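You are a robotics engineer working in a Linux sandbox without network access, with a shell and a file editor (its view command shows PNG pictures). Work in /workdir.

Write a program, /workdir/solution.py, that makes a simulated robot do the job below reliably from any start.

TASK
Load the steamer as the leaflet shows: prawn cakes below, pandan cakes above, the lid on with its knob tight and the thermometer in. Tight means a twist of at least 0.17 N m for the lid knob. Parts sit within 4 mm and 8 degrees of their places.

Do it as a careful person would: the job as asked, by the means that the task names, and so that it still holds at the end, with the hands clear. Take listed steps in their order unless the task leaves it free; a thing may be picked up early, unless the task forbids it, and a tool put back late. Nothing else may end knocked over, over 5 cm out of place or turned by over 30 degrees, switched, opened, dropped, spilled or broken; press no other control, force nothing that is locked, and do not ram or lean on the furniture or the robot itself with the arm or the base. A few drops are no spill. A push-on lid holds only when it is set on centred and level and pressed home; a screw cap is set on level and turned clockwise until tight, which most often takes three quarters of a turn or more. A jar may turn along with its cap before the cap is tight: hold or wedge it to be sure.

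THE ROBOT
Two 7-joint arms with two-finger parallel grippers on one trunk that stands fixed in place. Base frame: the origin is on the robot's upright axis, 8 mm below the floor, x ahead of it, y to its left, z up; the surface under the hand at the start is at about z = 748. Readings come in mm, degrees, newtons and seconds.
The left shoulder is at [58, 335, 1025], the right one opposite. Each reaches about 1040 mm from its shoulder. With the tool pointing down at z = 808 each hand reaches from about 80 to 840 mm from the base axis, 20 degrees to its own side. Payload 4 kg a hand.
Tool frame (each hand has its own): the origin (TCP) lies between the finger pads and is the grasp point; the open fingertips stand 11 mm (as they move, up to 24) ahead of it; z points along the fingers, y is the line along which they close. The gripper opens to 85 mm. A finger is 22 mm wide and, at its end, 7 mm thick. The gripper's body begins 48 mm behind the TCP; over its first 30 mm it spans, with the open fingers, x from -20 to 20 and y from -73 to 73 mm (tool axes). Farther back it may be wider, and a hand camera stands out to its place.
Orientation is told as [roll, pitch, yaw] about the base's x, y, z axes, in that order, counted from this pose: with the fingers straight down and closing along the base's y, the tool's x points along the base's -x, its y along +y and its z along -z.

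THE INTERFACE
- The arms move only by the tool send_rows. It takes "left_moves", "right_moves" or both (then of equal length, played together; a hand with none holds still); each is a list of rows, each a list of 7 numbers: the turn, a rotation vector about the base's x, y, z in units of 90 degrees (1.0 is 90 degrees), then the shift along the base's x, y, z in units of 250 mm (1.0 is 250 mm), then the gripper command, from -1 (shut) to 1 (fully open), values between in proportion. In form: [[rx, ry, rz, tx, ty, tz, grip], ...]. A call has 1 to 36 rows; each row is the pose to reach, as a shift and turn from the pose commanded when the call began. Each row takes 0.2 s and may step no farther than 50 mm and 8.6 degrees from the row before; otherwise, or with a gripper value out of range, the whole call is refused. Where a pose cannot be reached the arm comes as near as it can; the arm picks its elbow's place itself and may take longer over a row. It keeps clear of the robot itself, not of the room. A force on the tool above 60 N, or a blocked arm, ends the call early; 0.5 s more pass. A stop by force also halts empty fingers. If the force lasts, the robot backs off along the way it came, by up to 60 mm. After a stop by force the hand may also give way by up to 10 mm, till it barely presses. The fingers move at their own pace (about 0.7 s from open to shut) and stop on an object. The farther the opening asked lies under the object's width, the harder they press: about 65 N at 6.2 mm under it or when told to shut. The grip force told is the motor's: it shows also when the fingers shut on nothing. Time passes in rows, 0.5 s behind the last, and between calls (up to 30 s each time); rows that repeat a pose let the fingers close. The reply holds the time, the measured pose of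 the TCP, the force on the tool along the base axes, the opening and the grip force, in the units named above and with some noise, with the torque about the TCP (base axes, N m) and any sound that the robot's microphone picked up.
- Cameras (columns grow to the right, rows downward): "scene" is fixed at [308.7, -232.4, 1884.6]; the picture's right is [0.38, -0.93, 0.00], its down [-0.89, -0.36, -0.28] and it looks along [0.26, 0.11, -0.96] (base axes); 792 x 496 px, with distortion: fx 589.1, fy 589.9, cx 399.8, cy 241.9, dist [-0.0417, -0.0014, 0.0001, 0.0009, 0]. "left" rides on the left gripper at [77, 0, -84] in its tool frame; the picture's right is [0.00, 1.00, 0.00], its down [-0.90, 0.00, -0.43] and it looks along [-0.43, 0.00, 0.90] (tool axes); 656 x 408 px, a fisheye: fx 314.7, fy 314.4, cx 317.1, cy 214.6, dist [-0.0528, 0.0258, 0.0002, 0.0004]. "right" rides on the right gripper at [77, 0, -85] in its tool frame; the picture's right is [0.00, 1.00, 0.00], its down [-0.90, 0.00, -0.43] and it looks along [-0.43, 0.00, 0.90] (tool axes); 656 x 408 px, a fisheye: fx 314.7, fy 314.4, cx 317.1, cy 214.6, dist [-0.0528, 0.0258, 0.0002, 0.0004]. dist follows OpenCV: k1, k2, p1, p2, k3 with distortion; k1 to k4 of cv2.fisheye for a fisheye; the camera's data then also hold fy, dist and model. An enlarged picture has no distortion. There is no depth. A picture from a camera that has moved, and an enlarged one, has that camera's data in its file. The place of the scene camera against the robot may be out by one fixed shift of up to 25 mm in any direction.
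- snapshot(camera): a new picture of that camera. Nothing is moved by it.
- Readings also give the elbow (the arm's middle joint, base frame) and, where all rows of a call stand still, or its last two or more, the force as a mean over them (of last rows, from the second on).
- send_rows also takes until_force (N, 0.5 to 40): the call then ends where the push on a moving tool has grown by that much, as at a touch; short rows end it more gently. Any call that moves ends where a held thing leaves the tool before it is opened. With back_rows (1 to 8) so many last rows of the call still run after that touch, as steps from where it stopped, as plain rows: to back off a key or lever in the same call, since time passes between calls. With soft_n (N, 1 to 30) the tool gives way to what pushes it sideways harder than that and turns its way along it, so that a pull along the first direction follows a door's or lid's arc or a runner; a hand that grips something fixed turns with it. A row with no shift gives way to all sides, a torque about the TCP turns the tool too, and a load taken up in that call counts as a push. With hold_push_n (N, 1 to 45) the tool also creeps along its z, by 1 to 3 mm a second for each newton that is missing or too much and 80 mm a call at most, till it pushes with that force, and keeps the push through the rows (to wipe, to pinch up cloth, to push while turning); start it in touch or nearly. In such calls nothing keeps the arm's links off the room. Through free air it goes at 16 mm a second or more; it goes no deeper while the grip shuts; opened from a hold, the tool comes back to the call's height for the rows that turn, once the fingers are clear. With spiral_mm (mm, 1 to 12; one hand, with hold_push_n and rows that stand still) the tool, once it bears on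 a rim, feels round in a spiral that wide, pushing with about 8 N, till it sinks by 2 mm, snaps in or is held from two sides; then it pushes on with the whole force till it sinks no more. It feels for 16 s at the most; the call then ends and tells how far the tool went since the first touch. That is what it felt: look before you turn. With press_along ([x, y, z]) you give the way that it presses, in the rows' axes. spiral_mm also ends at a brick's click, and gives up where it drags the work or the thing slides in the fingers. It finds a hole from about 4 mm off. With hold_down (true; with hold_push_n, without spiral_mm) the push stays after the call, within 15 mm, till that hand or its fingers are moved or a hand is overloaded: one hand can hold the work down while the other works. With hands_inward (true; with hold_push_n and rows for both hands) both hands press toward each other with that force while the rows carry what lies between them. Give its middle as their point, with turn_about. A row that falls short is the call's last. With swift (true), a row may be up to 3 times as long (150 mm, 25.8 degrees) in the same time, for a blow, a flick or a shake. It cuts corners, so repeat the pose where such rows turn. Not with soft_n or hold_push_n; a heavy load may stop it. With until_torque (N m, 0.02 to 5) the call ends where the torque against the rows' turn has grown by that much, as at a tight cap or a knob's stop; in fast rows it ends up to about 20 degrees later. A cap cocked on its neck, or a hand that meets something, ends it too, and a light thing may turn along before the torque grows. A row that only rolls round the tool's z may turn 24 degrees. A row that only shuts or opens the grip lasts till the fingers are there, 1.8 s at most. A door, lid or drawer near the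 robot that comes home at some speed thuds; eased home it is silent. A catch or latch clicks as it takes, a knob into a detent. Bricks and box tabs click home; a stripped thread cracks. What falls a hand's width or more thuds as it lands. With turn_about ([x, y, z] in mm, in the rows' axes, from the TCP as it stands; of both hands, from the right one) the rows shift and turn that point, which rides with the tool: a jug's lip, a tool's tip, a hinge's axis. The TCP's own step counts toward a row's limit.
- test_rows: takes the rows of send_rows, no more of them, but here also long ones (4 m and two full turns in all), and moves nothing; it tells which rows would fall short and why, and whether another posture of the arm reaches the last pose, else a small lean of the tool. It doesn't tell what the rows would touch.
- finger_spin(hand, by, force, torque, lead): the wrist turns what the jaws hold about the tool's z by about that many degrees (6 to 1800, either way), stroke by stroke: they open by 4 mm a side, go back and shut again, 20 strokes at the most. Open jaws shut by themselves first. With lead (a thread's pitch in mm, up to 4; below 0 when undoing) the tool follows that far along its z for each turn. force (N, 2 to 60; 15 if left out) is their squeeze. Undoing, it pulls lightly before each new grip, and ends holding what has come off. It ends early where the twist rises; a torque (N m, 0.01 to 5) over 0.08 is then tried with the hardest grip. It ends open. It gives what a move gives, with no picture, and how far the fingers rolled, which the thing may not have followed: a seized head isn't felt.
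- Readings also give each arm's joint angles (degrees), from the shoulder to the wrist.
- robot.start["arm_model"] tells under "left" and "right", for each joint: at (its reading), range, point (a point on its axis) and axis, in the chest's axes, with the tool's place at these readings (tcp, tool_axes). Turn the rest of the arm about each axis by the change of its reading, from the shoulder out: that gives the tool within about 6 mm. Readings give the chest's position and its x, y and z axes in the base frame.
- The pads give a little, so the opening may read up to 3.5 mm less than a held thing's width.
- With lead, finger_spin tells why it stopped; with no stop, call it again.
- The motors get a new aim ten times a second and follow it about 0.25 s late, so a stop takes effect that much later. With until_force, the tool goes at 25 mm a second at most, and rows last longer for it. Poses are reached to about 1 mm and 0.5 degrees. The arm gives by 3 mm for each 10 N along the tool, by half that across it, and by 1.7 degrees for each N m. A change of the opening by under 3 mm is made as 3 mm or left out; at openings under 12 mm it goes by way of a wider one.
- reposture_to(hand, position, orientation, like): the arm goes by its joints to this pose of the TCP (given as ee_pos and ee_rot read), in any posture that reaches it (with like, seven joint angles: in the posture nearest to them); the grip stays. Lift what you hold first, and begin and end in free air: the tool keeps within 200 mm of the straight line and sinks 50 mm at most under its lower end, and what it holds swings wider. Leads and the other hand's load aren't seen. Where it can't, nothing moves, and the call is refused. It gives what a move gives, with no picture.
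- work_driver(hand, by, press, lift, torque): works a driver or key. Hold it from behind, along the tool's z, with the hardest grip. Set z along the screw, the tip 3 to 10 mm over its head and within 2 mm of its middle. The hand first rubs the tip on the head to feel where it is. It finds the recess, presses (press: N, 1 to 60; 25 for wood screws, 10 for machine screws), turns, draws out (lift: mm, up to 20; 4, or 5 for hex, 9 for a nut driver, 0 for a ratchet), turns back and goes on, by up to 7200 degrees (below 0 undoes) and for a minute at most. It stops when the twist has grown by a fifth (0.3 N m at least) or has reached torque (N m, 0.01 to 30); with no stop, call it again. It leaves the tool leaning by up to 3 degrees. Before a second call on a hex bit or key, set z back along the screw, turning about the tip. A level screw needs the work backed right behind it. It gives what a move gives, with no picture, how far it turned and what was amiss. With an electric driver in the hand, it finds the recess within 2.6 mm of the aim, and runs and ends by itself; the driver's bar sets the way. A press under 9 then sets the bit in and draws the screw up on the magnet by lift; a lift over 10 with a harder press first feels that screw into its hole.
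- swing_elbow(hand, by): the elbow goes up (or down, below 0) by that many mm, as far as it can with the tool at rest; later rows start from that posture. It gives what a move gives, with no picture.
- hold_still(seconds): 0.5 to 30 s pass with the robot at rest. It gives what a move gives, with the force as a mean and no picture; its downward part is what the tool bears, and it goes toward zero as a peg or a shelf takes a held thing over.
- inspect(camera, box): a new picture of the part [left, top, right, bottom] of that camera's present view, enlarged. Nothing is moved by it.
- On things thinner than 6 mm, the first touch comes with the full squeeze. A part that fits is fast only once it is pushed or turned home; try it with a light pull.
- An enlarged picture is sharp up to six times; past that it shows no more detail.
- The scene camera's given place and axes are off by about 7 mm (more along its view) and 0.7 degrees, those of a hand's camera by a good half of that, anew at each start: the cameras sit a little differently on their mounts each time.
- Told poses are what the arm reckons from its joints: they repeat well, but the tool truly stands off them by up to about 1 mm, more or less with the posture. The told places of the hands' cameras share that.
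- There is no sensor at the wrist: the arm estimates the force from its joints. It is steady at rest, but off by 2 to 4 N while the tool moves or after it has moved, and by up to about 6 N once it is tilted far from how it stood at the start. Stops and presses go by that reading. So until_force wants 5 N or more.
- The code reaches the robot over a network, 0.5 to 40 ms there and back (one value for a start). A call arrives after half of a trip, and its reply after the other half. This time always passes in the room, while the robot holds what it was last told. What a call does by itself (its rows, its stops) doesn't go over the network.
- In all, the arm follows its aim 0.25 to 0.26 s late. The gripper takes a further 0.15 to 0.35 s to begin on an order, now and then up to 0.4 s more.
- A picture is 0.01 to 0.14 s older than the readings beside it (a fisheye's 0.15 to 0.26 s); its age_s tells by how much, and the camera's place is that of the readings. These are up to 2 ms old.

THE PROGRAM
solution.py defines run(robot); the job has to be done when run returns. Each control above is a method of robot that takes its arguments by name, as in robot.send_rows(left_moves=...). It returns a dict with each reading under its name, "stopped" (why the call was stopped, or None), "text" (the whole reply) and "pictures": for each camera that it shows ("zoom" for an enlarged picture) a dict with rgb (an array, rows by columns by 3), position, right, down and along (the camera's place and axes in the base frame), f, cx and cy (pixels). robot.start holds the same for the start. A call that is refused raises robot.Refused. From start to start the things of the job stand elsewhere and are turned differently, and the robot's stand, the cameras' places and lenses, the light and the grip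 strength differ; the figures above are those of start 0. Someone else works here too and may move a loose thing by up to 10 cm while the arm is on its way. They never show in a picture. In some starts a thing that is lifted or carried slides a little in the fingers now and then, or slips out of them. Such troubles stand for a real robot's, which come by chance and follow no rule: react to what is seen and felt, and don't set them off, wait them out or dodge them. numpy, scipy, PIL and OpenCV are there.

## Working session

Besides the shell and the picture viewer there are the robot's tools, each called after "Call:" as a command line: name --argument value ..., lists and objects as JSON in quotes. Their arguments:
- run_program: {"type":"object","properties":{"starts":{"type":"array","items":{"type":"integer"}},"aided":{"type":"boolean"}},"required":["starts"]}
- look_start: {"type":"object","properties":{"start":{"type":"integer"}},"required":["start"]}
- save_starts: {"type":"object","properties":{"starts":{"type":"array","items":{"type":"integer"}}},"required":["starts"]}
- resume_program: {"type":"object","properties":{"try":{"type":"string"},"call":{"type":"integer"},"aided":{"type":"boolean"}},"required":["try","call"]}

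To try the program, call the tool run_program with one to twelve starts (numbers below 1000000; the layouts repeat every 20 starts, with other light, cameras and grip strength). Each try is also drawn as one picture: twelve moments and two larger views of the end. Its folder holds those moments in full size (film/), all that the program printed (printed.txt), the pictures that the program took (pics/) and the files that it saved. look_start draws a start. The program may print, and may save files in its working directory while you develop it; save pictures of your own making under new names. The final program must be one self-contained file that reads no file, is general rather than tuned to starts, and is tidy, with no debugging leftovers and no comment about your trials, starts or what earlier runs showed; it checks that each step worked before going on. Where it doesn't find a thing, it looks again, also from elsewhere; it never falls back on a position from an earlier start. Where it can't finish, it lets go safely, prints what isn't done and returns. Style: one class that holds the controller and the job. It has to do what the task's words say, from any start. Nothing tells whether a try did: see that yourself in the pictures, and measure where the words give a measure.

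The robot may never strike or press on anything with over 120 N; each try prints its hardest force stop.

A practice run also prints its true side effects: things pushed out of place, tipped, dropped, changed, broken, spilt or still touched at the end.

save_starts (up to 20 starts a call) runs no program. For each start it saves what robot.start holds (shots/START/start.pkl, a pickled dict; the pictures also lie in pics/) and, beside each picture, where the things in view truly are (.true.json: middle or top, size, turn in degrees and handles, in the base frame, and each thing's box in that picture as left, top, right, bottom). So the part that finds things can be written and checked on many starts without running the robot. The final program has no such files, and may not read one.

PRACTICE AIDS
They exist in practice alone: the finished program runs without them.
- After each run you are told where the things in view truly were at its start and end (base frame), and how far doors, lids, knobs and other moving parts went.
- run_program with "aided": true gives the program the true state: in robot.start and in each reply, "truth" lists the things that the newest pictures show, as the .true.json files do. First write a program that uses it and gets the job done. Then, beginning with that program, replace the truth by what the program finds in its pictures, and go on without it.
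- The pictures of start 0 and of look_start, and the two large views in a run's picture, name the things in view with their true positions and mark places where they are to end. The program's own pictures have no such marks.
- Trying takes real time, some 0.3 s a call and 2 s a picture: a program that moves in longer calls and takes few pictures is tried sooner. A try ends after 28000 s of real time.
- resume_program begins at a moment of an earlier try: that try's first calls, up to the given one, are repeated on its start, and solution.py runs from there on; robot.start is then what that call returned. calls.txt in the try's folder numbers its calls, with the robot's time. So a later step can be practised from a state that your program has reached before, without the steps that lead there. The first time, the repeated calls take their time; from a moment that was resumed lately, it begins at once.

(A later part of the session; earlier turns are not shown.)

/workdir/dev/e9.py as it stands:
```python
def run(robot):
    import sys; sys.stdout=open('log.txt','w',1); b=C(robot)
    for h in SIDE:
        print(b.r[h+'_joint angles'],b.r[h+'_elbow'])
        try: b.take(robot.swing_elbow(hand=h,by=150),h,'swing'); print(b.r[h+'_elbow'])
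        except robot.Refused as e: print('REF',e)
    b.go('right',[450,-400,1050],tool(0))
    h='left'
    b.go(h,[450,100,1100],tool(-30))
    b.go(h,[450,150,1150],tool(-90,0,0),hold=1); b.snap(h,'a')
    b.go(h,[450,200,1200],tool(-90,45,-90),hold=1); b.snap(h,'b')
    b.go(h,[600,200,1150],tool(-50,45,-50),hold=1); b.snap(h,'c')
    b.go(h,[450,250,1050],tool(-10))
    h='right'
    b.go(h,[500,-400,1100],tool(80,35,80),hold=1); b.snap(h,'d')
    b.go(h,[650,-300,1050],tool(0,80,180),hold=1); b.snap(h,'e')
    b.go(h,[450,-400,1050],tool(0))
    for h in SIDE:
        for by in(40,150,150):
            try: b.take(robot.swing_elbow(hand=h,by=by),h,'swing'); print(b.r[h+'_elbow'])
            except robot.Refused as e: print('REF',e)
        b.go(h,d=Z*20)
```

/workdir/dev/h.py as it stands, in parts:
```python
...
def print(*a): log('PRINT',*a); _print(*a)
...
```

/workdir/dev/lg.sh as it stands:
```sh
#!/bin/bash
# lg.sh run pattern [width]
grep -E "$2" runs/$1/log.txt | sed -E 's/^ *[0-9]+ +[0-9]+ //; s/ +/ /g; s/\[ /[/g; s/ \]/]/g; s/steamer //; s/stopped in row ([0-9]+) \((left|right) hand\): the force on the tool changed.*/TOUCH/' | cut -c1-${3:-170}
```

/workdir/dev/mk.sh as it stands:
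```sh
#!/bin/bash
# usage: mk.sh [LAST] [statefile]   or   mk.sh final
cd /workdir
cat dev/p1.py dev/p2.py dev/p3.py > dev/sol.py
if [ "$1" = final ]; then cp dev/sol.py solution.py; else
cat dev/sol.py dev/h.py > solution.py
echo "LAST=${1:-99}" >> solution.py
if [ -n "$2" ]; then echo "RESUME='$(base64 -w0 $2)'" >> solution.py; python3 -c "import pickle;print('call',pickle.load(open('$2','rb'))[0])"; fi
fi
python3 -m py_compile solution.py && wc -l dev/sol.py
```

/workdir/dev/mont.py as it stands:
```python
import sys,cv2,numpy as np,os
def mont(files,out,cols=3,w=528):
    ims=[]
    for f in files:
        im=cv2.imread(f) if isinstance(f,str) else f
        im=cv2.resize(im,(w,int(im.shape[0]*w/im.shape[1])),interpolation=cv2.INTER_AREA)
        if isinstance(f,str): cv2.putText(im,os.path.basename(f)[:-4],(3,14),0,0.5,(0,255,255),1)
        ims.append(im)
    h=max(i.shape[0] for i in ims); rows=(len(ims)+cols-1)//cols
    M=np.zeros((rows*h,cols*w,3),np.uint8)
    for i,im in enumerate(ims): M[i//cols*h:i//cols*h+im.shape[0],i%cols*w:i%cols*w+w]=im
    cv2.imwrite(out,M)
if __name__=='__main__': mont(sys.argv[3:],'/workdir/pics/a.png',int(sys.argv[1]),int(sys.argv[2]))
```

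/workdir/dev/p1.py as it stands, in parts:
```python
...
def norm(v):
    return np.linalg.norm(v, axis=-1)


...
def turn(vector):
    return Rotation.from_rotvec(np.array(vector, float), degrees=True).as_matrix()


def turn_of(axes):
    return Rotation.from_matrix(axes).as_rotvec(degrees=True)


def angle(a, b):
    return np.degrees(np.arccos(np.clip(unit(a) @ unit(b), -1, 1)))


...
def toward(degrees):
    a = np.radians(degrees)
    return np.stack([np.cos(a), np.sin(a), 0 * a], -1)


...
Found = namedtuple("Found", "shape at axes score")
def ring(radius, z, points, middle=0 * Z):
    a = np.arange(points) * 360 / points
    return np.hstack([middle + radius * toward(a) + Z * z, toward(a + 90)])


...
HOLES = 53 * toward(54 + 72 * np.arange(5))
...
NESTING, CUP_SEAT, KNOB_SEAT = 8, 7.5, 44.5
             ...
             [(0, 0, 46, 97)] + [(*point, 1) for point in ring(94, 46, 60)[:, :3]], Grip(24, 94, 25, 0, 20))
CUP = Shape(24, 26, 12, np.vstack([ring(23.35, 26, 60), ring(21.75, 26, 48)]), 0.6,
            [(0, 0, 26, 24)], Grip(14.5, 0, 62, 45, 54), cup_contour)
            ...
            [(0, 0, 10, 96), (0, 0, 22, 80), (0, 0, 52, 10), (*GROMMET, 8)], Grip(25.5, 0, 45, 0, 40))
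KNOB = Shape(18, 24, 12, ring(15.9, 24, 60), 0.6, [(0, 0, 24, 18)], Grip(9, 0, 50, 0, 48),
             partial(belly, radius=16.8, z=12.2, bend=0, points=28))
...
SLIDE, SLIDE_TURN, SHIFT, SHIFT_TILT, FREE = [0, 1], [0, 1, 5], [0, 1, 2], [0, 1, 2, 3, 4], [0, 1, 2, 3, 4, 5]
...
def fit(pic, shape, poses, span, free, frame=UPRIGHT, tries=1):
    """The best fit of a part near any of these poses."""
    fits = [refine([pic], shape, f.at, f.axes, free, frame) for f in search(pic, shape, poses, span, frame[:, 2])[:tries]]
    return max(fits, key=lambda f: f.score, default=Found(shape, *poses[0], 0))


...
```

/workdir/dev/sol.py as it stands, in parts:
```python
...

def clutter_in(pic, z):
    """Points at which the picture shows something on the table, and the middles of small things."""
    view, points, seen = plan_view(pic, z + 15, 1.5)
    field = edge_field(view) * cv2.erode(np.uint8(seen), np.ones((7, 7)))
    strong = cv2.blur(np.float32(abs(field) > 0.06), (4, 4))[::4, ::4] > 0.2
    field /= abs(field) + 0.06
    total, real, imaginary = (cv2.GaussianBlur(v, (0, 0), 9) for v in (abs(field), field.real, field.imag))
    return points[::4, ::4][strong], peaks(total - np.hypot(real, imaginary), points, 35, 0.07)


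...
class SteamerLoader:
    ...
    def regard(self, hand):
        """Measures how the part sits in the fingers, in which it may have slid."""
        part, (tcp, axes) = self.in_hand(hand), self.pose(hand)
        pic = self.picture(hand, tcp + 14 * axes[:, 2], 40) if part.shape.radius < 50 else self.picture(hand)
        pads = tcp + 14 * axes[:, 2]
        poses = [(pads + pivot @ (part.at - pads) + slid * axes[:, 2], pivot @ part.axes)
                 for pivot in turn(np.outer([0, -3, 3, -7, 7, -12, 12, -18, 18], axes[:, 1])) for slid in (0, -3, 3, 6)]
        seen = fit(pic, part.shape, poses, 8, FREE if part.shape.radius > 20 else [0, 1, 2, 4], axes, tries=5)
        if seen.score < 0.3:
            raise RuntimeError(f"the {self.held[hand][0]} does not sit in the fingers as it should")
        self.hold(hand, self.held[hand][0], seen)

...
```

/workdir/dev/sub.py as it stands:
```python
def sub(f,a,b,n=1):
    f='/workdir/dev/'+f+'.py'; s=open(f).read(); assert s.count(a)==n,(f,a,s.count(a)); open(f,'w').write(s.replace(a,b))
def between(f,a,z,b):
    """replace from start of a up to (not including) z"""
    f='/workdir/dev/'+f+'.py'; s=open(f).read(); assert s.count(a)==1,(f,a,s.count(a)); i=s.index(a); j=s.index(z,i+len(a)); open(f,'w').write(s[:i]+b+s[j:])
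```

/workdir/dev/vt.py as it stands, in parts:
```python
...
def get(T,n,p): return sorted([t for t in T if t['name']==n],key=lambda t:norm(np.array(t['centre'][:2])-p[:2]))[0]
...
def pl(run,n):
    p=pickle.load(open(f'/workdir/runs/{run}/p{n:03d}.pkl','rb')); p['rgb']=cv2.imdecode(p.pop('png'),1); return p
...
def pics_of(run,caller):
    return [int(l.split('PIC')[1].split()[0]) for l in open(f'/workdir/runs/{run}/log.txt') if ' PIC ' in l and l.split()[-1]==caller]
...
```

```bash
cd /workdir && python3 - <<'E'
import sys; sys.path.insert(0,'dev')
from sub import *
sub('p1','ring(21.75, 26, 48)]), 0.6','ring(21.75, 26, 48)]), 0.3')
sub('p1','ring(15.9, 24, 60), 0.6','ring(15.9, 24, 60), 0.3')
sub('p2','''def clutter_in(pic, z):''','''def in_fingers(pic, part):
    """A held part as the picture shows it. It counts as slid only where that fits clearly better."""
    tcp, axes, _ = pic["hand"]
    pads, free = tcp + 14 * axes[:, 2], SHIFT_TILT if part.shape.radius > 50 else [0, 1, 2, 4]
    fits = []
    for tilts, slides, span in (([0], (0, -1.5, 1.5), 2.5), (range(-24, 25, 3), range(-6, 10, 3), 8)):
        poses = [(pads + pivot @ (part.at - pads) + slide * axes[:, 2], pivot @ part.axes)
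                 for pivot in turn(np.outer(tilts, axes[:, 1])) for slide in slides]
        fits.append(fit(pic, part.shape, poses, span, free, axes, tries=6))
    return max(fits, key=lambda f: f.score - 0.008 * (angle(f.axes[:, 2], part.axes[:, 2]) + norm(f.at - part.at)))


def cup_near(pic, at, span):
    """A cup that lies near this place, however it is tilted."""
    tilts = [UPRIGHT] + [turn(tilt * toward(a)) for tilt in range(5, 41, 5) for a in np.arange(0, 360, 300 / tilt)]
    poses = [(at + Z * (17 + z) - 17 * axes[:, 2], axes) for axes in tilts for z in (0, 3)]
    fits = [fit(pic, CUP, some, span, SHIFT_TILT, tries=8) for some in (poses[:1], poses)]
    return max(fits, key=lambda f: f.score - 0.004 * angle(f.axes[:, 2], Z))


def clutter_in(pic, z):''')
between('p3','''        pads = tcp + 14 * axes[:, 2]
        poses = [(pads''','''        if seen.score < 0.3:''','''        seen = in_fingers(pic, part)
''')
E
dev/mk.sh; cat > dev/u5.py <<'E'
from vt import *
rng=np.random.default_rng(0); R=[]
for s in (0,1,2,3,4):
    run=f'020_start{s}'
    for n in pics_of(run,'regard'):
        p=pl(run,n)
        if p.get('model')=='fisheye': continue
        at,ax=p['held']; L=[t for t in p['truth'] if t['name'][-4:] in('cake','knob') and norm(at+13*Z-t['centre'])<4]
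        if not L or L[0]['tilt']>1 or angle(ax[:,2],Z)>1: continue
        sh=CUP if L[0]['name'][-1]=='e' else KNOB; tcp,axes,_=p['hand']; pads=tcp+14*axes[:,2]
        k=in_fingers(p,Found(sh,at,ax,0))
        P=turn(axes[:,1]*rng.uniform(-12,12)); a2=pads+P@(at-pads)+axes@(rng.uniform(-1,1,3)*[3,0,4]); x2=P@ax
        f=in_fingers(p,Found(sh,a2,x2,0))
        def d(f): return [*((f.at-at)@axes),turn_of(f.axes@ax.T)@axes[:,1],f.score]
        R.append(d(k)+d(f))
        if sh is KNOB or abs(R[-1][3])>2.5 or abs(R[-1][8])>2.5 or norm(f.at-at)>2.5 or norm(k.at-at)>2: print(s,n,L[0]['name'][:6],np.array(R[-1]))
R=np.array(R); print(len(R),R.mean(0),R.std(0),R.min(0),sep='\n'); R=[]
for s in (0,1,2,3,4):
    run=f'020_start{s}'
    for n in pics_of(run,'load_cake'):
        p=pl(run,n)
        if p.get('model')=='fisheye': continue
        at,ax=p['top']; H=at+(HOLES+Z*CUP_SEAT)@ax.T; h=H[norm(H-p['hand'][0]).argmin()]
        t=min([t for t in p['truth'] if t['name'][-4:]=='cake'],key=lambda t:norm(h+13*Z-t['centre'])); t0=time.time()
        f=cup_near(p,h,9); r=[*(f.at+13*f.axes[:,2]-t['centre']),angle(f.axes[:,2],Z),t['tilt'],f.score,norm(f.at-h),time.time()-t0]
        if t['tilt']>1 or r[3]>2.5: print(s,n,np.array(r))
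        else: R.append(r)
R=np.array(R); print(len(R),R.mean(0),R.max(0),R.min(0),sep='\n')
E
time python3 dev/u5.py
```

```text
1170 dev/sol.py
0 110 lid kn [ 1.11 -0.7   0.82  1.35  0.89  1.17 -0.7   0.79  1.43  0.89]
0 117 lid kn [ 0.95 -0.28  0.85  1.6   0.82  0.87 -0.28  0.88  1.49  0.82]
0 124 lid kn [  0.26  -0.21   0.9    0.68   0.78  -0.03  -0.27  -4.93 -16.41   0.79]
2 101 lid kn [  0.11   0.02   0.1    0.74   0.79  -5.2    0.24  -8.18 -31.25   0.88]
2 108 lid kn [-0.71 -0.42  0.6   0.02  0.83 -0.71 -0.42  0.6   0.02  0.83]
3 93 lid kn [0.26 0.87 0.09 0.64 0.87 0.26 0.87 0.09 0.64 0.87]
4 100 lid kn [-0.2   0.08  1.07  0.21  0.82 -0.19  0.08  1.07  0.21  0.82]
55
[-0.24  0.1  -0.01  0.01  0.8  -0.35  0.1  -0.26 -0.85  0.8 ]
[0.45 0.43 0.4  0.38 0.05 0.81 0.44 1.32 4.7  0.06]
[ -1.17  -0.89  -0.97  -0.63   0.69  -5.2   -0.89  -8.18 -31.25   0.54]
0 36 [-1.7  -0.79  1.11 11.51 11.    0.86  4.53  0.92]
0 67 [ 0.43 -0.16  0.23 20.99 22.    0.78  7.46  0.49]
0 73 [0.54 0.34 2.3  8.41 7.   0.88 4.95 0.43]
1 68 [ 0.14 -0.89  0.26 19.53 20.    0.86  6.12  0.8 ]
1 74 [ 0.73 -0.38  1.34 16.29 17.    0.83  6.39  0.81]
1 83 [ 0.35 -0.49  0.16 20.12 21.    0.92  8.5   0.95]
1 98 [-0.27 -0.19  1.11 18.81 20.    0.9   5.    0.75]
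1 104 [ 1.41  0.07  2.97 26.03 24.    0.77 13.4   0.86]
1 110 [-0.13 -0.6   0.64 17.8  18.    0.92  6.13  0.79]
1 116 [ 0.15 -0.25  2.   18.06 18.    0.89  6.16  0.87]
1 122 [-0.7   0.41  0.81 30.89 31.    0.89 10.63  0.76]
2 55 [ 0.89 -0.25  0.48 15.57 16.    0.92  6.68  0.91]
2 61 [1.7  0.4  0.2  2.95 0.   0.72 4.71 0.96]
4 67 [ 0.49 -0.06  1.22 17.3  17.    0.84  5.56  0.77]
47
[ 0.5  -0.    0.53  0.43  0.    0.83  1.85  0.78]
[1.45 1.26 1.55 1.31 0.   0.95 4.02 1.04]
[-0.32 -1.45 -0.2   0.09  0.    0.7   0.23  0.44]
real	1m12.917s
user	2m21.565s
sys	0m0.984s
```

```bash
cd /workdir && sed -n '/STEP 9/,$p' runs/020_start0/log.txt > /tmp/l.txt; mkdir -p runs/tmp; cp /tmp/l.txt runs/tmp/log.txt; dev/lg.sh tmp . 150 | grep -v PIC | sed -E 's/ j \[.*\]//; s/move<//' | awk 'NR<26 || (NR>52 && NR<90)'; grep STEP runs/020_start0/log.txt
```

```text
#443 STEP 9 tighten
#444 r travel<look_down [612.3 -35.9 1069.3] h28 l25 e [0.3 0. -0.3] 0.4 F [1.2 0.3 0.] M0.01 o 85.1 0.0 
#445 locate look_closely lid [640.1 -20.8 892.1] yaw -93.9 tilt 2.6 score 0.71 ERR [1.6 1.2 0.] yaw -0.9 ttilt 0
#446 r travel<tighten [640.1 -20.8 989.3] h108 l0 e [0. 0. -0.2] 0.3 F [0.2 0.3 1.3] M-0.02 o 48.4 0.1 
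#447 l travel<hold_lid [639.9 55.7 950.7] h90 l50 e [-0.2 0.3 0.2] 0.4 F [0.5 0.9 0.4] M-0.20 o 14.3 0.0 
#448 l hold_lid [639. 55.4 940.] h90 l50 e [-1.1 0. 15.5] 0.4 F [1. 0.8 0.7] M-0.30 o 14.3 0.1 stopped in row 9 (left
#449 l hold_lid [639.9 55.8 939.7] h90 l50 e [0.9 0.4 10.7] 0.5 F [-1.2 3.1 14.1] M-0.34 o 14.3 1.0 ['stops so far: 1
#450 r tighten [639.2 -20.7 968.1] h108 l0 e [-0.9 0.1 0.6] 0.3 F [0.5 0. 0.5] M-0.06 o 48.4 0.2 ['stops so far: 1, the h
#451 r tighten [639.3 -20.7 968.2] h108 l0 e [-0.8 0.1 0.7] 0.3 F [0.6 0. 0.5] M-0.06 o 48.4 0.1 ['stops so far: 1, the h
#452 r set_opening [641.5 -20.5 969.] h108 l0 e [1.4 0.3 1.5] 0.2 F [3.2 1.5 2.1] M-0.15 o 34.8 63.9 ['stops so far: 1, t
#453 r tighten [641.5 -20.5 969.] h108 l0 e [1.4 0.3 5.5] 0.2 F [0.5 0.1 6.] M-0.15 o 34.8 63.0 ['stops so far: 1, the ha
#454 r tighten [642.4 -23.2 968.6] h-52 l0 e [2.3 -2.4 5.6] 0.7 F [6.5 -1.1 6.] M-0.08 o 34.8 63.6 ['stops so far: 1, 
#455 r tighten [642.4 -23.2 968.6] h-52 l0 e [2.3 -2.4 0.] 0.7 F [3.6 -1.4 0.7] M0.00 o 34.8 63.5 ['stops so far: 1, t
#456 r set_opening [639.4 -20.7 969.] h-52 l0 e [-0.7 0.1 0.4] 0.5 F [-0.2 1. 0.3] M-0.18 o 48.4 0.1 ['stops so far: 1
#457 r tighten [640.1 -20.7 967.5] h108 l0 e [0. 0.1 0.5] 0.1 F [-0.3 0.3 1.3] M0.02 o 48.4 0.2 ['stops so far: 1, the ha
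#458 r set_opening [641.1 -20.1 968.] h108 l0 e [1. 0.7 1.] 0.2 F [2.8 1.2 0.7] M0.10 o 33.7 64.6 ['stops so far: 1, the 
#459 r tighten [641.1 -20.1 968.] h108 l0 e [1. 0.7 5.] 0.2 F [2.3 0.9 5.8] M0.09 o 33.7 64.7 ['stops so far: 1, the hard
#460 r tighten [642.1 -23.9 967.6] h-52 l0 e [2. -3.1 5.] 0.5 F [3.8 -1.6 8.7] M-0.11 o 33.7 65.3 ['stops so far: 1, t
#461 r tighten [642. -24. 967.7] h-52 l0 e [1.9 -3.2 0.1] 0.5 F [4.2 -1.8 1.2] M0.10 o 33.7 64.4 ['stops so far: 1, th
#462 r set_opening [641.7 -24. 968.] h-52 l0 e [1.6 -3.2 0.4] 0.5 F [-0.2 0.3 0.6] M-0.20 o 48.4 0.1 ['stops so far: 1
#463 r tighten [639.6 -20.8 966.5] h108 l0 e [-0.5 0. -0.1] 0.3 F [0.4 0. 0.4] M-0.01 o 48.4 0.1 ['stops so far: 1, the h
#464 r set_opening [640.3 -20.1 967.8] h108 l0 e [0.2 0.7 1.2] 0.3 F [3.6 0.3 2.2] M-0.02 o 34.8 64.4 ['stops so far: 1, 
#465 r tighten [640.3 -20.1 967.8] h108 l0 e [0.2 0.7 5.2] 0.3 F [2.2 -0.5 7.2] M-0.01 o 34.8 64.8 ['stops so far: 1, the
#466 r tighten [642.2 -24.3 967.4] h-52 l0 e [2.1 -3.5 5.3] 0.7 F [4.3 -1.8 8.2] M0.01 o 34.8 64.8 ['stops so far: 1, 
#467 r tighten [642.1 -24.3 967.4] h-52 l0 e [2. -3.5 0.] 0.7 F [6. -0.9 1.5] M0.04 o 34.8 64.8 ['stops so far: 1, the
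#496 r tighten [639.9 -21. 964.1] h108 l0 e [-0.2 -0.2 3.7] 0.3 F [1. 0.8 3.] M0.09 o 34.1 64.9 ['stops so far: 1, the ha
#498 r tighten [641.5 -24.5 963.7] h-52 l0 e [1.4 -3.7 3.8] 0.4 F [3.2 -3.4 5.1] M0.06 o 34.1 64.6 ['stops so far: 1, 
#499 r tighten [641.5 -24.5 963.8] h-52 l0 e [1.4 -3.7 0.1] 0.3 F [3.9 -2.9 1.2] M0.05 o 34.1 64.7 ['stops so far: 1, 
#500 r set_opening [641. -24.4 964.1] h-52 l0 e [0.9 -3.6 0.4] 0.4 F [0.9 0.9 0.8] M0.02 o 47.5 0.0 ['stops so far: 1,
#501 r tighten [639.6 -21.2 963.4] h108 l0 e [-0.5 -0.4 -0.5] 0.4 F [-0.4 -0.7 0.3] M0.05 o 47.5 0.1 ['stops so far: 1, t
#502 r set_opening [639.7 -20.9 963.6] h108 l0 e [-0.4 -0.1 -0.3] 0.4 F [1.3 0.8 -1.4] M-0.04 o 34.8 64.3 ['stops so far:
#503 r tighten [639.7 -20.9 963.6] h108 l0 e [-0.4 -0.1 3.7] 0.4 F [0.8 0.4 1.5] M-0.03 o 34.8 64.8 ['stops so far: 1, th
#505 r tighten [641.4 -24.3 963.1] h-52 l0 e [1.3 -3.5 3.6] 0.5 F [1.4 -3.9 4.1] M0.25 o 34.8 64.9 ['stops so far: 1, 
#506 r tighten [641.4 -24.3 963.1] h-52 l0 e [1.3 -3.5 0.] 0.4 F [1.9 -3.6 1.2] M0.25 o 34.8 64.7 ['stops so far: 1, t
#507 r set_opening [641.3 -23.7 960.8] h-52 l0 e [1.2 -2.9 -2.3] 0.5 F [0.6 2.3 0.5] M0.07 o 48.0 0.0 ['stops so far: 
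#508 r tighten [639.9 -20.7 964.2] h108 l0 e [-0.2 0.1 0.7] 0.7 F [0.4 0.9 1.4] M0.11 o 48.0 0.1 ['stops so far: 1, the h
#509 r set_opening [639.6 -20.6 964.3] h108 l0 e [-0.5 0.2 0.8] 0.5 F [-0.4 -0.5 0.8] M0.08 o 34.3 64.8 ['stops so far: 1
#510 r tighten [639.6 -20.6 964.3] h108 l0 e [-0.5 0.2 4.8] 0.5 F [-1.2 -1. 5.4] M0.07 o 34.3 64.3 ['stops so far: 1, the
#511 r tighten [639.9 -19.9 964.1] h105 l0 e [-0.2 0.9 4.6] 157.0 F [0.1 0.8 0.7] M0.05 o 34.8 64.8 stopped in row 3 (rig
#512 r twist_holds [640.4 -20.6 963.1] h103 l0 e [0.5 -0.7 -1.] 0.4 F [1.1 -0.5 0.9] M-0.07 o 34.8 64.8 stopped in row 2 
#512 PRINT Setback: stopped in row 2 (left hand): the force on the tool passed its limit at 60 N (the readings are from after the stop); the commanded
#512 TRACE ['persist', 'tighten', 'twist_holds', 'move', 'play', 'play'] stopped in row 2 (left hand): the force on the tool passed its limit at 60 N 
#513 l let_go [641.5 56.1 970.5] h90 l50 e [2.5 0.7 11.5] 0.7 F [-0.4 1.2 -0.9] M-0.20 o 14.3 0.0 ['stops so far: 2, t
#513 TRACE ['persist', 'tighten', 'twist_holds', 'move', 'play', 'play'] stopped in row 2 (left hand): the force on the tool passed its limit at 60 N 
#514 r let_go [640. -19.7 994.2] h103 l0 e [-0.4 0.9 1.1] 0.5 F [0. 0.9 -5.5] M0.02 o 34.8 64.6 ['stops so far: 2, the ha
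#515 l travel<park [522.9 386.3 999.7] h-0 l0 e [2.9 0.9 11.4] 0.9 F [-0.3 0.3 -2.1] M-0.05 o 14.3 0.1 ['stops so far: 2, the 
#516 l travel<park [519.1 384.4 987.9] h-0 l0 e [-0.9 -1. -0.4] 0.2 F [-1.9 -0.2 -1.] M-0.06 o 14.3 0.1 ['stops so far: 2, the
#517 r travel<look_down [610.6 -35.3 1071.] h28 l25 e [-1.3 0.7 1.4] 0.5 F [0.7 1.9 -0.3] M-0.19 o 85.1 0.1 ['stops so far: 2
#518 r travel<look_down [611.8 -35.8 1070.1] h28 l25 e [-0.1 0.2 0.5] 0.1 F [-1.4 0.6 0.2] M-0.08 o 85.1 0.0 ['stops so far: 
#519 locate look_closely lid [642.7 -22.7 892.4] yaw -100.9 tilt 2.4 score 0.75 ERR [0.4 1.4 0.3] yaw 1.1 ttilt 0
#520 r travel<tighten [642.8 -22.8 990.1] h108 l0 e [0.1 -0.1 0.3] 0.1 F [0.7 0.8 0.8] M0.22 o 48.0 0.0 ['stops so far: 2, the
#521 l travel<hold_lid [641.9 52.7 950.5] h90 l50 e [-0.8 -0.8 -0.3] 0.5 F [-1.1 2. 0.6] M0.00 o 14.3 0.1 ['stops so far: 2,
#522 l hold_lid [642.6 52.9 940.] h90 l50 e [-0.1 -0.6 15.2] 0.2 F [-0.1 0.5 1.2] M-0.15 o 14.3 0.1 TOUCH
#523 l hold_lid [642.6 53.1 939.7] h90 l50 e [0. 0.2 10.7] 0.6 F [-3.3 3.1 15.] M-0.20 o 14.3 1.3 ['stops so far: 2, t
#524 r tighten [642.5 -22.5 968.2] h108 l0 e [-0.2 0.2 0.4] 0.2 F [1.1 1. -0.1] M0.08 o 48.0 0.1 ['stops so far: 2, the h
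#525 r tighten [642.6 -22.6 968.2] h108 l0 e [-0.1 0.1 0.4] 0.1 F [1.2 1. -0.5] M0.05 o 48.0 0.0 ['stops so far: 2, the h
#526 r set_opening [642.3 -22.6 968.4] h108 l0 e [-0.4 0.1 0.6] 0.2 F [-0.5 -0.7 -0.9] M0.07 o 34.1 64.7 ['stops so far: 
#527 r tighten [642.3 -22.6 968.4] h108 l0 e [-0.4 0.1 4.6] 0.2 F [-1.9 -1.3 4.2] M0.07 o 34.1 65.0 ['stops so far: 2, th
#528 r tighten [642.1 -22.1 968.4] h107 l0 e [-0.6 0.6 5.1] 158.5 F [-2.9 0.3 1.2] M-0.22 o 34.1 65.0 stopped in row 2 (r
#529 r twist_holds [642.4 -22. 968.4] h104 l0 e [0.3 0.1 0.] 0.2 F [-1.4 1.4 -0.3] M0.09 o 34.1 64.5 ['stops so far: 2, t
#530 r twist_holds [642.4 -22.4 968.4] h102 l0 e [0.3 -0.3 0.] 0.3 F [-1. 0.6 1.] M0.12 o 34.1 64.7 ['stops so far: 2, th
#531 r twist_holds [642.4 -22.6 968.4] h99 l0 e [0.3 -0.5 0.] 0.2 F [0. 0.5 0.1] M0.11 o 34.1 64.2 ['stops so far: 2, the
   0     0 #0 STEP 0 view_tier
  23    29 #14 STEP 1 view_tier
  41    52 #27 STEP 2 survey
  69    83 #46 STEP 3 stack
  95   114 #64 STEP 4 fill
 219   264 #161 STEP 5 stack
 249   298 #180 STEP 6 fill
 414   481 #314 STEP 7 stack
 443   515 #334 STEP 8 set_knob
 610   658 #443 STEP 9 tighten
1793   891 #545 STEP 10 straighten_lid
```

```bash
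cd /workdir && grep -E "#(445|448|511|512) " runs/020_start0/log.txt | cut -c1-420 | grep -v TRACE; for s in 0 2 3 4; do echo == $s; dev/lg.sh 020_start$s "closely steamer lid" | sed -E 's/locate look_closely//'; done; ls runs/020_start0/film
```

```text
 612   659 #445 PIC 128 right look_closely
 612   659 #445     locate look_closely steamer lid [640.1 -20.8 892.1] yaw -93.9 tilt 2.6 score 0.71 ERR [1.6 1.2 0. ] yaw -0.9 ttilt 0
 621   671 #448 l move<hold_lid [639.   55.4 940. ] h90 l50 e [-1.1  0.  15.5] 0.4 F [1.  0.8 0.7] M-0.30 o 14.3 0.1 j [ -1  49 -10  74 -49  64 -69] stopped in row 9 (left hand): the force on the tool passed its limit at 60 N (the readings are from after the  ['stops so far: 1, the hardest at 60 N']
1590   837 #511 r move<tighten [639.9 -19.9 964.1] h105 l0 e [-0.2  0.9  4.6] 157.0 F [0.1 0.8 0.7] M0.05 o 34.8 64.8 j [29 55  3 34 -2 91 78] stopped in row 3 (right hand): the torque grew by the amount asked; the commanded pose is now the measured one ['stops so far: 1, the hardest at 60 N']
1597   839 #512 r move<twist_holds [640.4 -20.6 963.1] h103 l0 e [ 0.5 -0.7 -1. ] 0.4 F [ 1.1 -0.5  0.9] M-0.07 o 34.8 64.8 j [29 54  4 35 -3 91 76] stopped in row 2 (left hand): the force on the tool passed its limit at 60 N (the readings are from after the  ['stops so far: 2, the hardest at 60 N']
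1597   839 #512 PRINT Setback: stopped in row 2 (left hand): the force on the tool passed its limit at 60 N (the readings are from after the stop); the commanded pose is now the measured one
== 0
#320  lid [522.8 -504.1 747.8] yaw 101.4 tilt 0.4 score 0.88 ERR [1. 0. -0.2] yaw 0.4 ttilt 0
#334  lid [640.8 -19. 891.8] yaw -92.7 tilt 1.3 score 0.84 ERR [0.8 0.6 -0.2] yaw 0.3 ttilt 0
#336  lid [640.8 -18.9 891.9] yaw -92.6 tilt 1.2 score 0.84 ERR [0.7 0.7 -0.1] yaw 0.4 ttilt 0
#380  lid [641.3 -19.4 892.1] yaw -92.3 tilt 1.1 score 0.80 ERR [0.1 1.1 0.1] yaw 0.7 ttilt 0
#423  lid [639.6 -19.7 891.8] yaw -92.9 tilt 1.4 score 0.84 ERR [0.7 0.9 -0.2] yaw 0.1 ttilt 0
#442  lid [640.2 -20.7 892.1] yaw -93.9 tilt 2.7 score 0.72 ERR [1.7 1.4 0.] yaw -0.9 ttilt 0
#445  lid [640.1 -20.8 892.1] yaw -93.9 tilt 2.6 score 0.71 ERR [1.6 1.2 0.] yaw -0.9 ttilt 0
#519  lid [642.7 -22.7 892.4] yaw -100.9 tilt 2.4 score 0.75 ERR [0.4 1.4 0.3] yaw 1.1 ttilt 0
#549  lid [639.9 -22.3 891.9] yaw 100.0 tilt 1.5 score 0.72 ERR [0.3 -0.9 -0.2] yaw 0.0 ttilt 0
#558  lid [646. -19. 892.6] yaw 144.9 tilt 2.9 score 0.74 ERR [1.9 0.9 0.6] yaw 1.9 ttilt 0
#567  lid [641.7 -20.8 891.9] yaw 146.1 tilt 3.5 score 0.74 ERR [3.3 0.6 -0.2] yaw 2.1 ttilt 0
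#576  lid [641.8 -21.8 892.] yaw 146.5 tilt 3.0 score 0.75 ERR [3. 0.7 -0.1] yaw 1.5 ttilt 0
== 2
#255  lid [455.5 -436.6 732.7] yaw -88.7 tilt 0.4 score 0.92 ERR [0.6 0.6 0.7] yaw -0.7 ttilt 0
#269  lid [516.2 -73.3 876.5] yaw -91.1 tilt 0.3 score 0.87 ERR [0. 0.7 0.5] yaw -0.1 ttilt 0
#283  lid [516.1 -74.5 876.7] yaw -83.7 tilt 0.7 score 0.91 ERR [-0. 0.8 0.7] yaw 0.3 ttilt 0
#297  lid [516. -74.5 876.7] yaw -81.9 tilt 0.8 score 0.89 ERR [-0.2 0.8 0.7] yaw 0.1 ttilt 0
#311  lid [515.2 -73.2 876.4] yaw -84.7 tilt 0.4 score 0.86 ERR [0.1 0.7 0.4] yaw 0.3 ttilt 0
#313  lid [515.1 -73.2 876.9] yaw -85.3 tilt 0.7 score 0.90 ERR [0. 1.1 0.9] yaw -0.3 ttilt 0
#357  lid [514.3 -75. 876.1] yaw -85.1 tilt 0.3 score 0.84 ERR [0.3 0.1 0.1] yaw -0.1 ttilt 0
#376  lid [513.1 -74.8 876.6] yaw -84.6 tilt 1.7 score 0.77 ERR [-0.3 0.9 0.6] yaw 0.4 ttilt 0
#379  lid [513.7 -74.2 876.2] yaw -85.3 tilt 1.4 score 0.74 ERR [0.9 1.4 0.2] yaw -0.3 ttilt 0
#460  lid [511.2 -78.8 876.] yaw -128.1 tilt 1.0 score 0.76 ERR [0.2 0.7 0.] yaw 0.9 ttilt 0
#468  lid [513.1 -75.4 876.9] yaw -93.5 tilt 1.8 score 0.76 ERR [-0.2 1.4 0.8] yaw -0.5 ttilt 0
#476  lid [513.1 -75.1 876.9] yaw -86.4 tilt 1.7 score 0.75 ERR [-0.3 1.6 0.9] yaw 0.6 ttilt 0
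#478  lid [512.4 -75.1 877.2] yaw -84.5 tilt 3.0 score 0.75 ERR [-1.8 1.5 1.2] yaw 2.5 ttilt 0
#502  lid [512.8 -75.5 876.9] yaw -87.0 tilt 1.7 score 0.78 ERR [-0.6 1.2 0.9] yaw 0.0 ttilt 0
#533  lid [511.9 -74.4 876.8] yaw -61.4 tilt 2.5 score 0.00 ERR [-0.8 1.5 0.7] yaw 26.6 ttilt 0
#538  lid [512.8 -75.4 876.9] yaw -62.8 tilt 0.5 score 0.00 ERR [1. -0.3 0.9] yaw 25.2 ttilt 0
#542  lid [512.1 -75. 876.8] yaw -60.9 tilt 2.6 score 0.00 ERR [-0.9 0.7 0.7] yaw 27.1 ttilt 0
#547  lid [512. -74.3 877.2] yaw -61.7 tilt 3.0 score 0.00 ERR [-0.7 1.8 1.2] yaw 26.3 ttilt 0
== 3
#252  lid [379.2 -390.6 736.5] yaw -92.6 tilt 0.3 score 0.87 ERR [-0.6 0.3 -0.5] yaw -0.6 ttilt 0
#266  lid [471.6 -3.8 881.4] yaw -86.6 tilt 0.4 score 0.84 ERR [0.4 -0.8 0.4] yaw 0.4 ttilt 0
#268  lid [471.2 -3.4 881.1] yaw -86.9 tilt 0.2 score 0.84 ERR [0.2 -0.3 0.1] yaw 0.1 ttilt 0
#289  lid [471.1 -3.2 881.7] yaw -86.9 tilt 1.4 score 0.72 ERR [0.9 0.4 0.7] yaw 0.1 ttilt 0
#292  lid [469.6 -3.1 881.5] yaw -85.1 tilt 2.6 score 0.75 ERR [-1.3 0.6 0.5] yaw 1.9 ttilt 0
#383  lid [468.9 -5.1 880.7] yaw 107.7 tilt 2.0 score 0.72 ERR [1.5 -1.7 -0.3] yaw 0.7 ttilt 0
#484  lid [472.4 0.2 885.5] yaw -154.5 tilt 1.2 score 0.68 ERR [1.9 2.2 0.5] yaw 1.5 ttilt 4
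#492  lid [472.3 -4. 884.3] yaw -90.7 tilt 1.0 score 0.74 ERR [0.7 0.9 0.3] yaw -0.7 ttilt 3
#500  lid [469.2 -1.6 885.5] yaw -86.5 tilt 0.9 score 0.70 ERR [-0.2 1.3 1.5] yaw 1.5 ttilt 3
#508  lid [467.2 0. 884.1] yaw -86.6 tilt 1.2 score 0.74 ERR [-2. 1.5 0.1] yaw 2.4 ttilt 4
== 4
#270  lid [485.9 -500.4 737.] yaw 176.3 tilt 0.6 score 0.92 ERR [1. 0.9 1.] yaw 0.3 ttilt 0
#284  lid [564.8 -30.7 882.] yaw -83.0 tilt 0.1 score 0.91 ERR [0.8 0.2 2.] yaw -0.0 ttilt 0
#286  lid [564.4 -30.5 881.3] yaw -82.9 tilt 1.1 score 0.89 ERR [0.1 0.9 1.3] yaw 0.1 ttilt 0
#316  lid [562.4 -30.8 881.3] yaw -79.9 tilt 3.2 score 0.74 ERR [-2. 0.4 1.2] yaw 3.1 ttilt 0
#319  lid [563.1 -30.7 880.8] yaw -81.2 tilt 1.8 score 0.72 ERR [-0.7 0.6 0.8] yaw 1.8 ttilt 0
#441  lid [564.9 -29.3 881.4] yaw -163.4 tilt 3.6 score 0.79 ERR [1.4 3.3 1.3] yaw 2.6 ttilt 0
#486  lid [565.1 -38.3 881.7] yaw 83.4 tilt 1.7 score 0.74 ERR [-0.2 -2. 1.7] yaw -0.6 ttilt 0
00_0s.png
01_35s.png
02_73s.png
03_118s.png
04_179s.png
05_253s.png
06_315s.png
07_436s.png
08_604s.png
09_748s.png
10_878s.png
11_1012s.png
```

View /workdir/runs/020_start0/film.png

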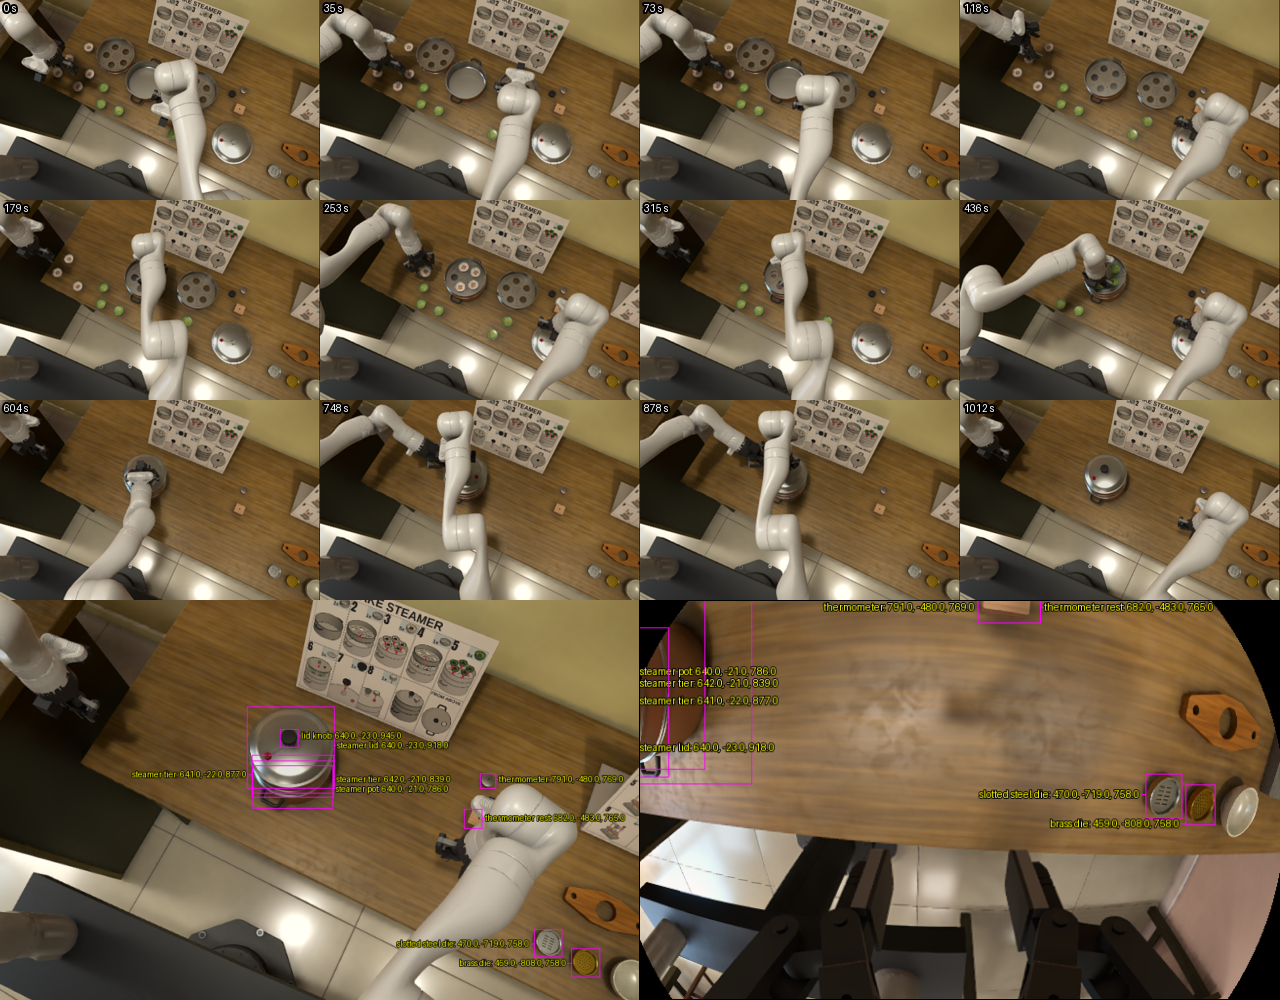

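```bash
cd /workdir && for s in 3 4; do echo == $s; grep -B2 -A1 "passed its limit" runs/020_start$s/log.txt | grep -v "TRACE\|PRINT" | sed -E 's/ +/ /g; s/\(the readings.*//; s/\[.stops.*//' | cut -c1-200; done; grep -n -i "hold" dev/e9.py | head -20; sed -n 445,449p runs/020_start0/calls.txt | cut -c1-300; cat runs/020_start0/printed.txt | tail -3; ls runs/020_start0 | grep -v pkl
```

```text
== 3
1230 699 #374 r move<tighten [469.4 -2.9 953.2] h119 l0 e [-0.2 0.2 4.3] 0.2 F [ 0. -1.8 6.2] M0.05 o 34.6 40.4 j [ 22 37 -29 77 18 71 66] 
1237 701 #375 r move<tighten [469.3 -2.8 953.2] h113 l0 e [-0.3 0.3 4.3] 154.4 F [ 0.5 -1.3 -0.5] M0.03 o 34.6 40.4 j [ 23 36 -28 77 17 71 61] stopped in row 3 (right hand): the torque grew by the amo
1243 702 #376 r move<twist_holds [469.5 -3. 954.5] h111 l1 e [ 0.2 -0.2 1.3] 0.5 F [ 1. -2.3 1.9] M0.01 o 34.6 40.4 j [ 23 36 -27 78 17 70 59] stopped in row 2 (left hand): the force on the tool passe
1246 703 #377 l move<let_go [472.2 73.5 960.5] h90 l50 e [ 2.2 0.3 12. ] 0.9 F [0.5 0.8 1. ] M0.06 o 14.5 0.1 j [ -1 29 -4 110 -62 59 -50] 
1250 704 #378 r move<let_go [468.2 -2.2 982.8] h111 l1 e [-1.3 0.8 -1.7] 0.8 F [ 1.1 0.2 -2.9] M0.06 o 34.6 40.3 j [ 23 35 -28 74 16 76 60] 
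--
1659 822 #444 r move<twist_holds [469.9 -3.3 954.5] h48 l1 e [ 0.5 -0.6 0.1] 0.1 F [ 0.5 -1.2 -1.1] M0.12 o 34.6 39.7 j [ 31 34 -12 78 7 69 4] 
1662 823 #445 r move<twist_holds [470. -3.4 954.5] h46 l1 e [ 0.6 -0.7 0.1] 0.3 F [ 0. -1.4 -1.4] M0.12 o 34.6 40.1 j [ 32 34 -11 78 7 69 2] 
1683 826 #446 r move<tighten [469.6 -4.4 955.3] h-40 l0 e [0.7 0.7 5.4] 1.5 F [ 1.3 -1.2 1.5] M0.15 o 35.3 25.8 j [ 44 33 9 78 -6 70 -74] stopped in row 11 (right hand): the force on the tool passed i
1687 827 #447 r move<twist_holds [469.7 -5. 955.2] h-42 l0 e [ 0.1 -0.6 -0.1] 0.2 F [-0.2 0.2 1.9] M0.19 o 35.3 41.0 j [ 44 33 10 78 -6 70 -76] 
== 4
2026 862 #478 r move<tighten [563.3 -30.4 956.2] h-49 l0 e [-1.6 -1.1 0.1] 0.4 F [-7.8 -5. 1.7] M0.30 o 34.3 93.7 j [ 37 42 14 62 -10 78 -73] 
2048 865 #479 r move<set_opening [562.4 -31.5 956. ] h-49 l0 e [-2.5 -2.2 -0.1] 0.5 F [-1.8 -0.5 -0.6] M-0.11 o 48.0 0.0 j [ 37 42 14 62 -10 77 -73] 
2052 866 #480 r move<tighten [562.8 -29.7 956.3] h-47 l0 e [-2.1 -0.4 0.8] 158.2 F [-1.6 -0.8 -0.8] M0.03 o 48.0 0.0 j [ 37 42 14 62 -10 77 -72] stopped in row 2 (left hand): the force on the tool pas
2053 867 #481 l move<let_go [570.2 48.1 960.2] h90 l50 e [ 4.7 1.6 12.7] 1.4 F [-2.3 -4.2 0.9] M0.32 o 13.2 0.3 j [-12 42 -27 90 -43 51 -70] 
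2054 868 #482 r move<let_go [562.7 -29.7 986.6] h-47 l0 e [-0.1 0. 0.3] 0.1 F [-0.9 -1.1 -0.8] M-0.03 o 48.0 0.0 j [ 37 41 14 58 -9 82 -72] 
10:    b.go(h,[450,150,1150],tool(-90,0,0),hold=1); b.snap(h,'a')
11:    b.go(h,[450,200,1200],tool(-90,45,-90),hold=1); b.snap(h,'b')
12:    b.go(h,[600,200,1150],tool(-50,45,-50),hold=1); b.snap(h,'c')
15:    b.go(h,[500,-400,1100],tool(80,35,80),hold=1); b.snap(h,'d')
16:    b.go(h,[650,-300,1050],tool(0,80,180),hold=1); b.snap(h,'e')
445 659.2 s inspect
446 663.9 s send_rows
447 669.2 s send_rows
448 671.3 s send_rows
449 672.6 s send_rows
Setback: the knob does not go into its place
Setback: stopped in row 2 (left hand): the force on the tool passed its limit at 60 N (the readings are from after the stop); the commanded pose is now the measured one
Not done: straightening the lid, the thermometer
calls.txt
film
film.png
log.txt
pics
printed.txt
solution.py
```

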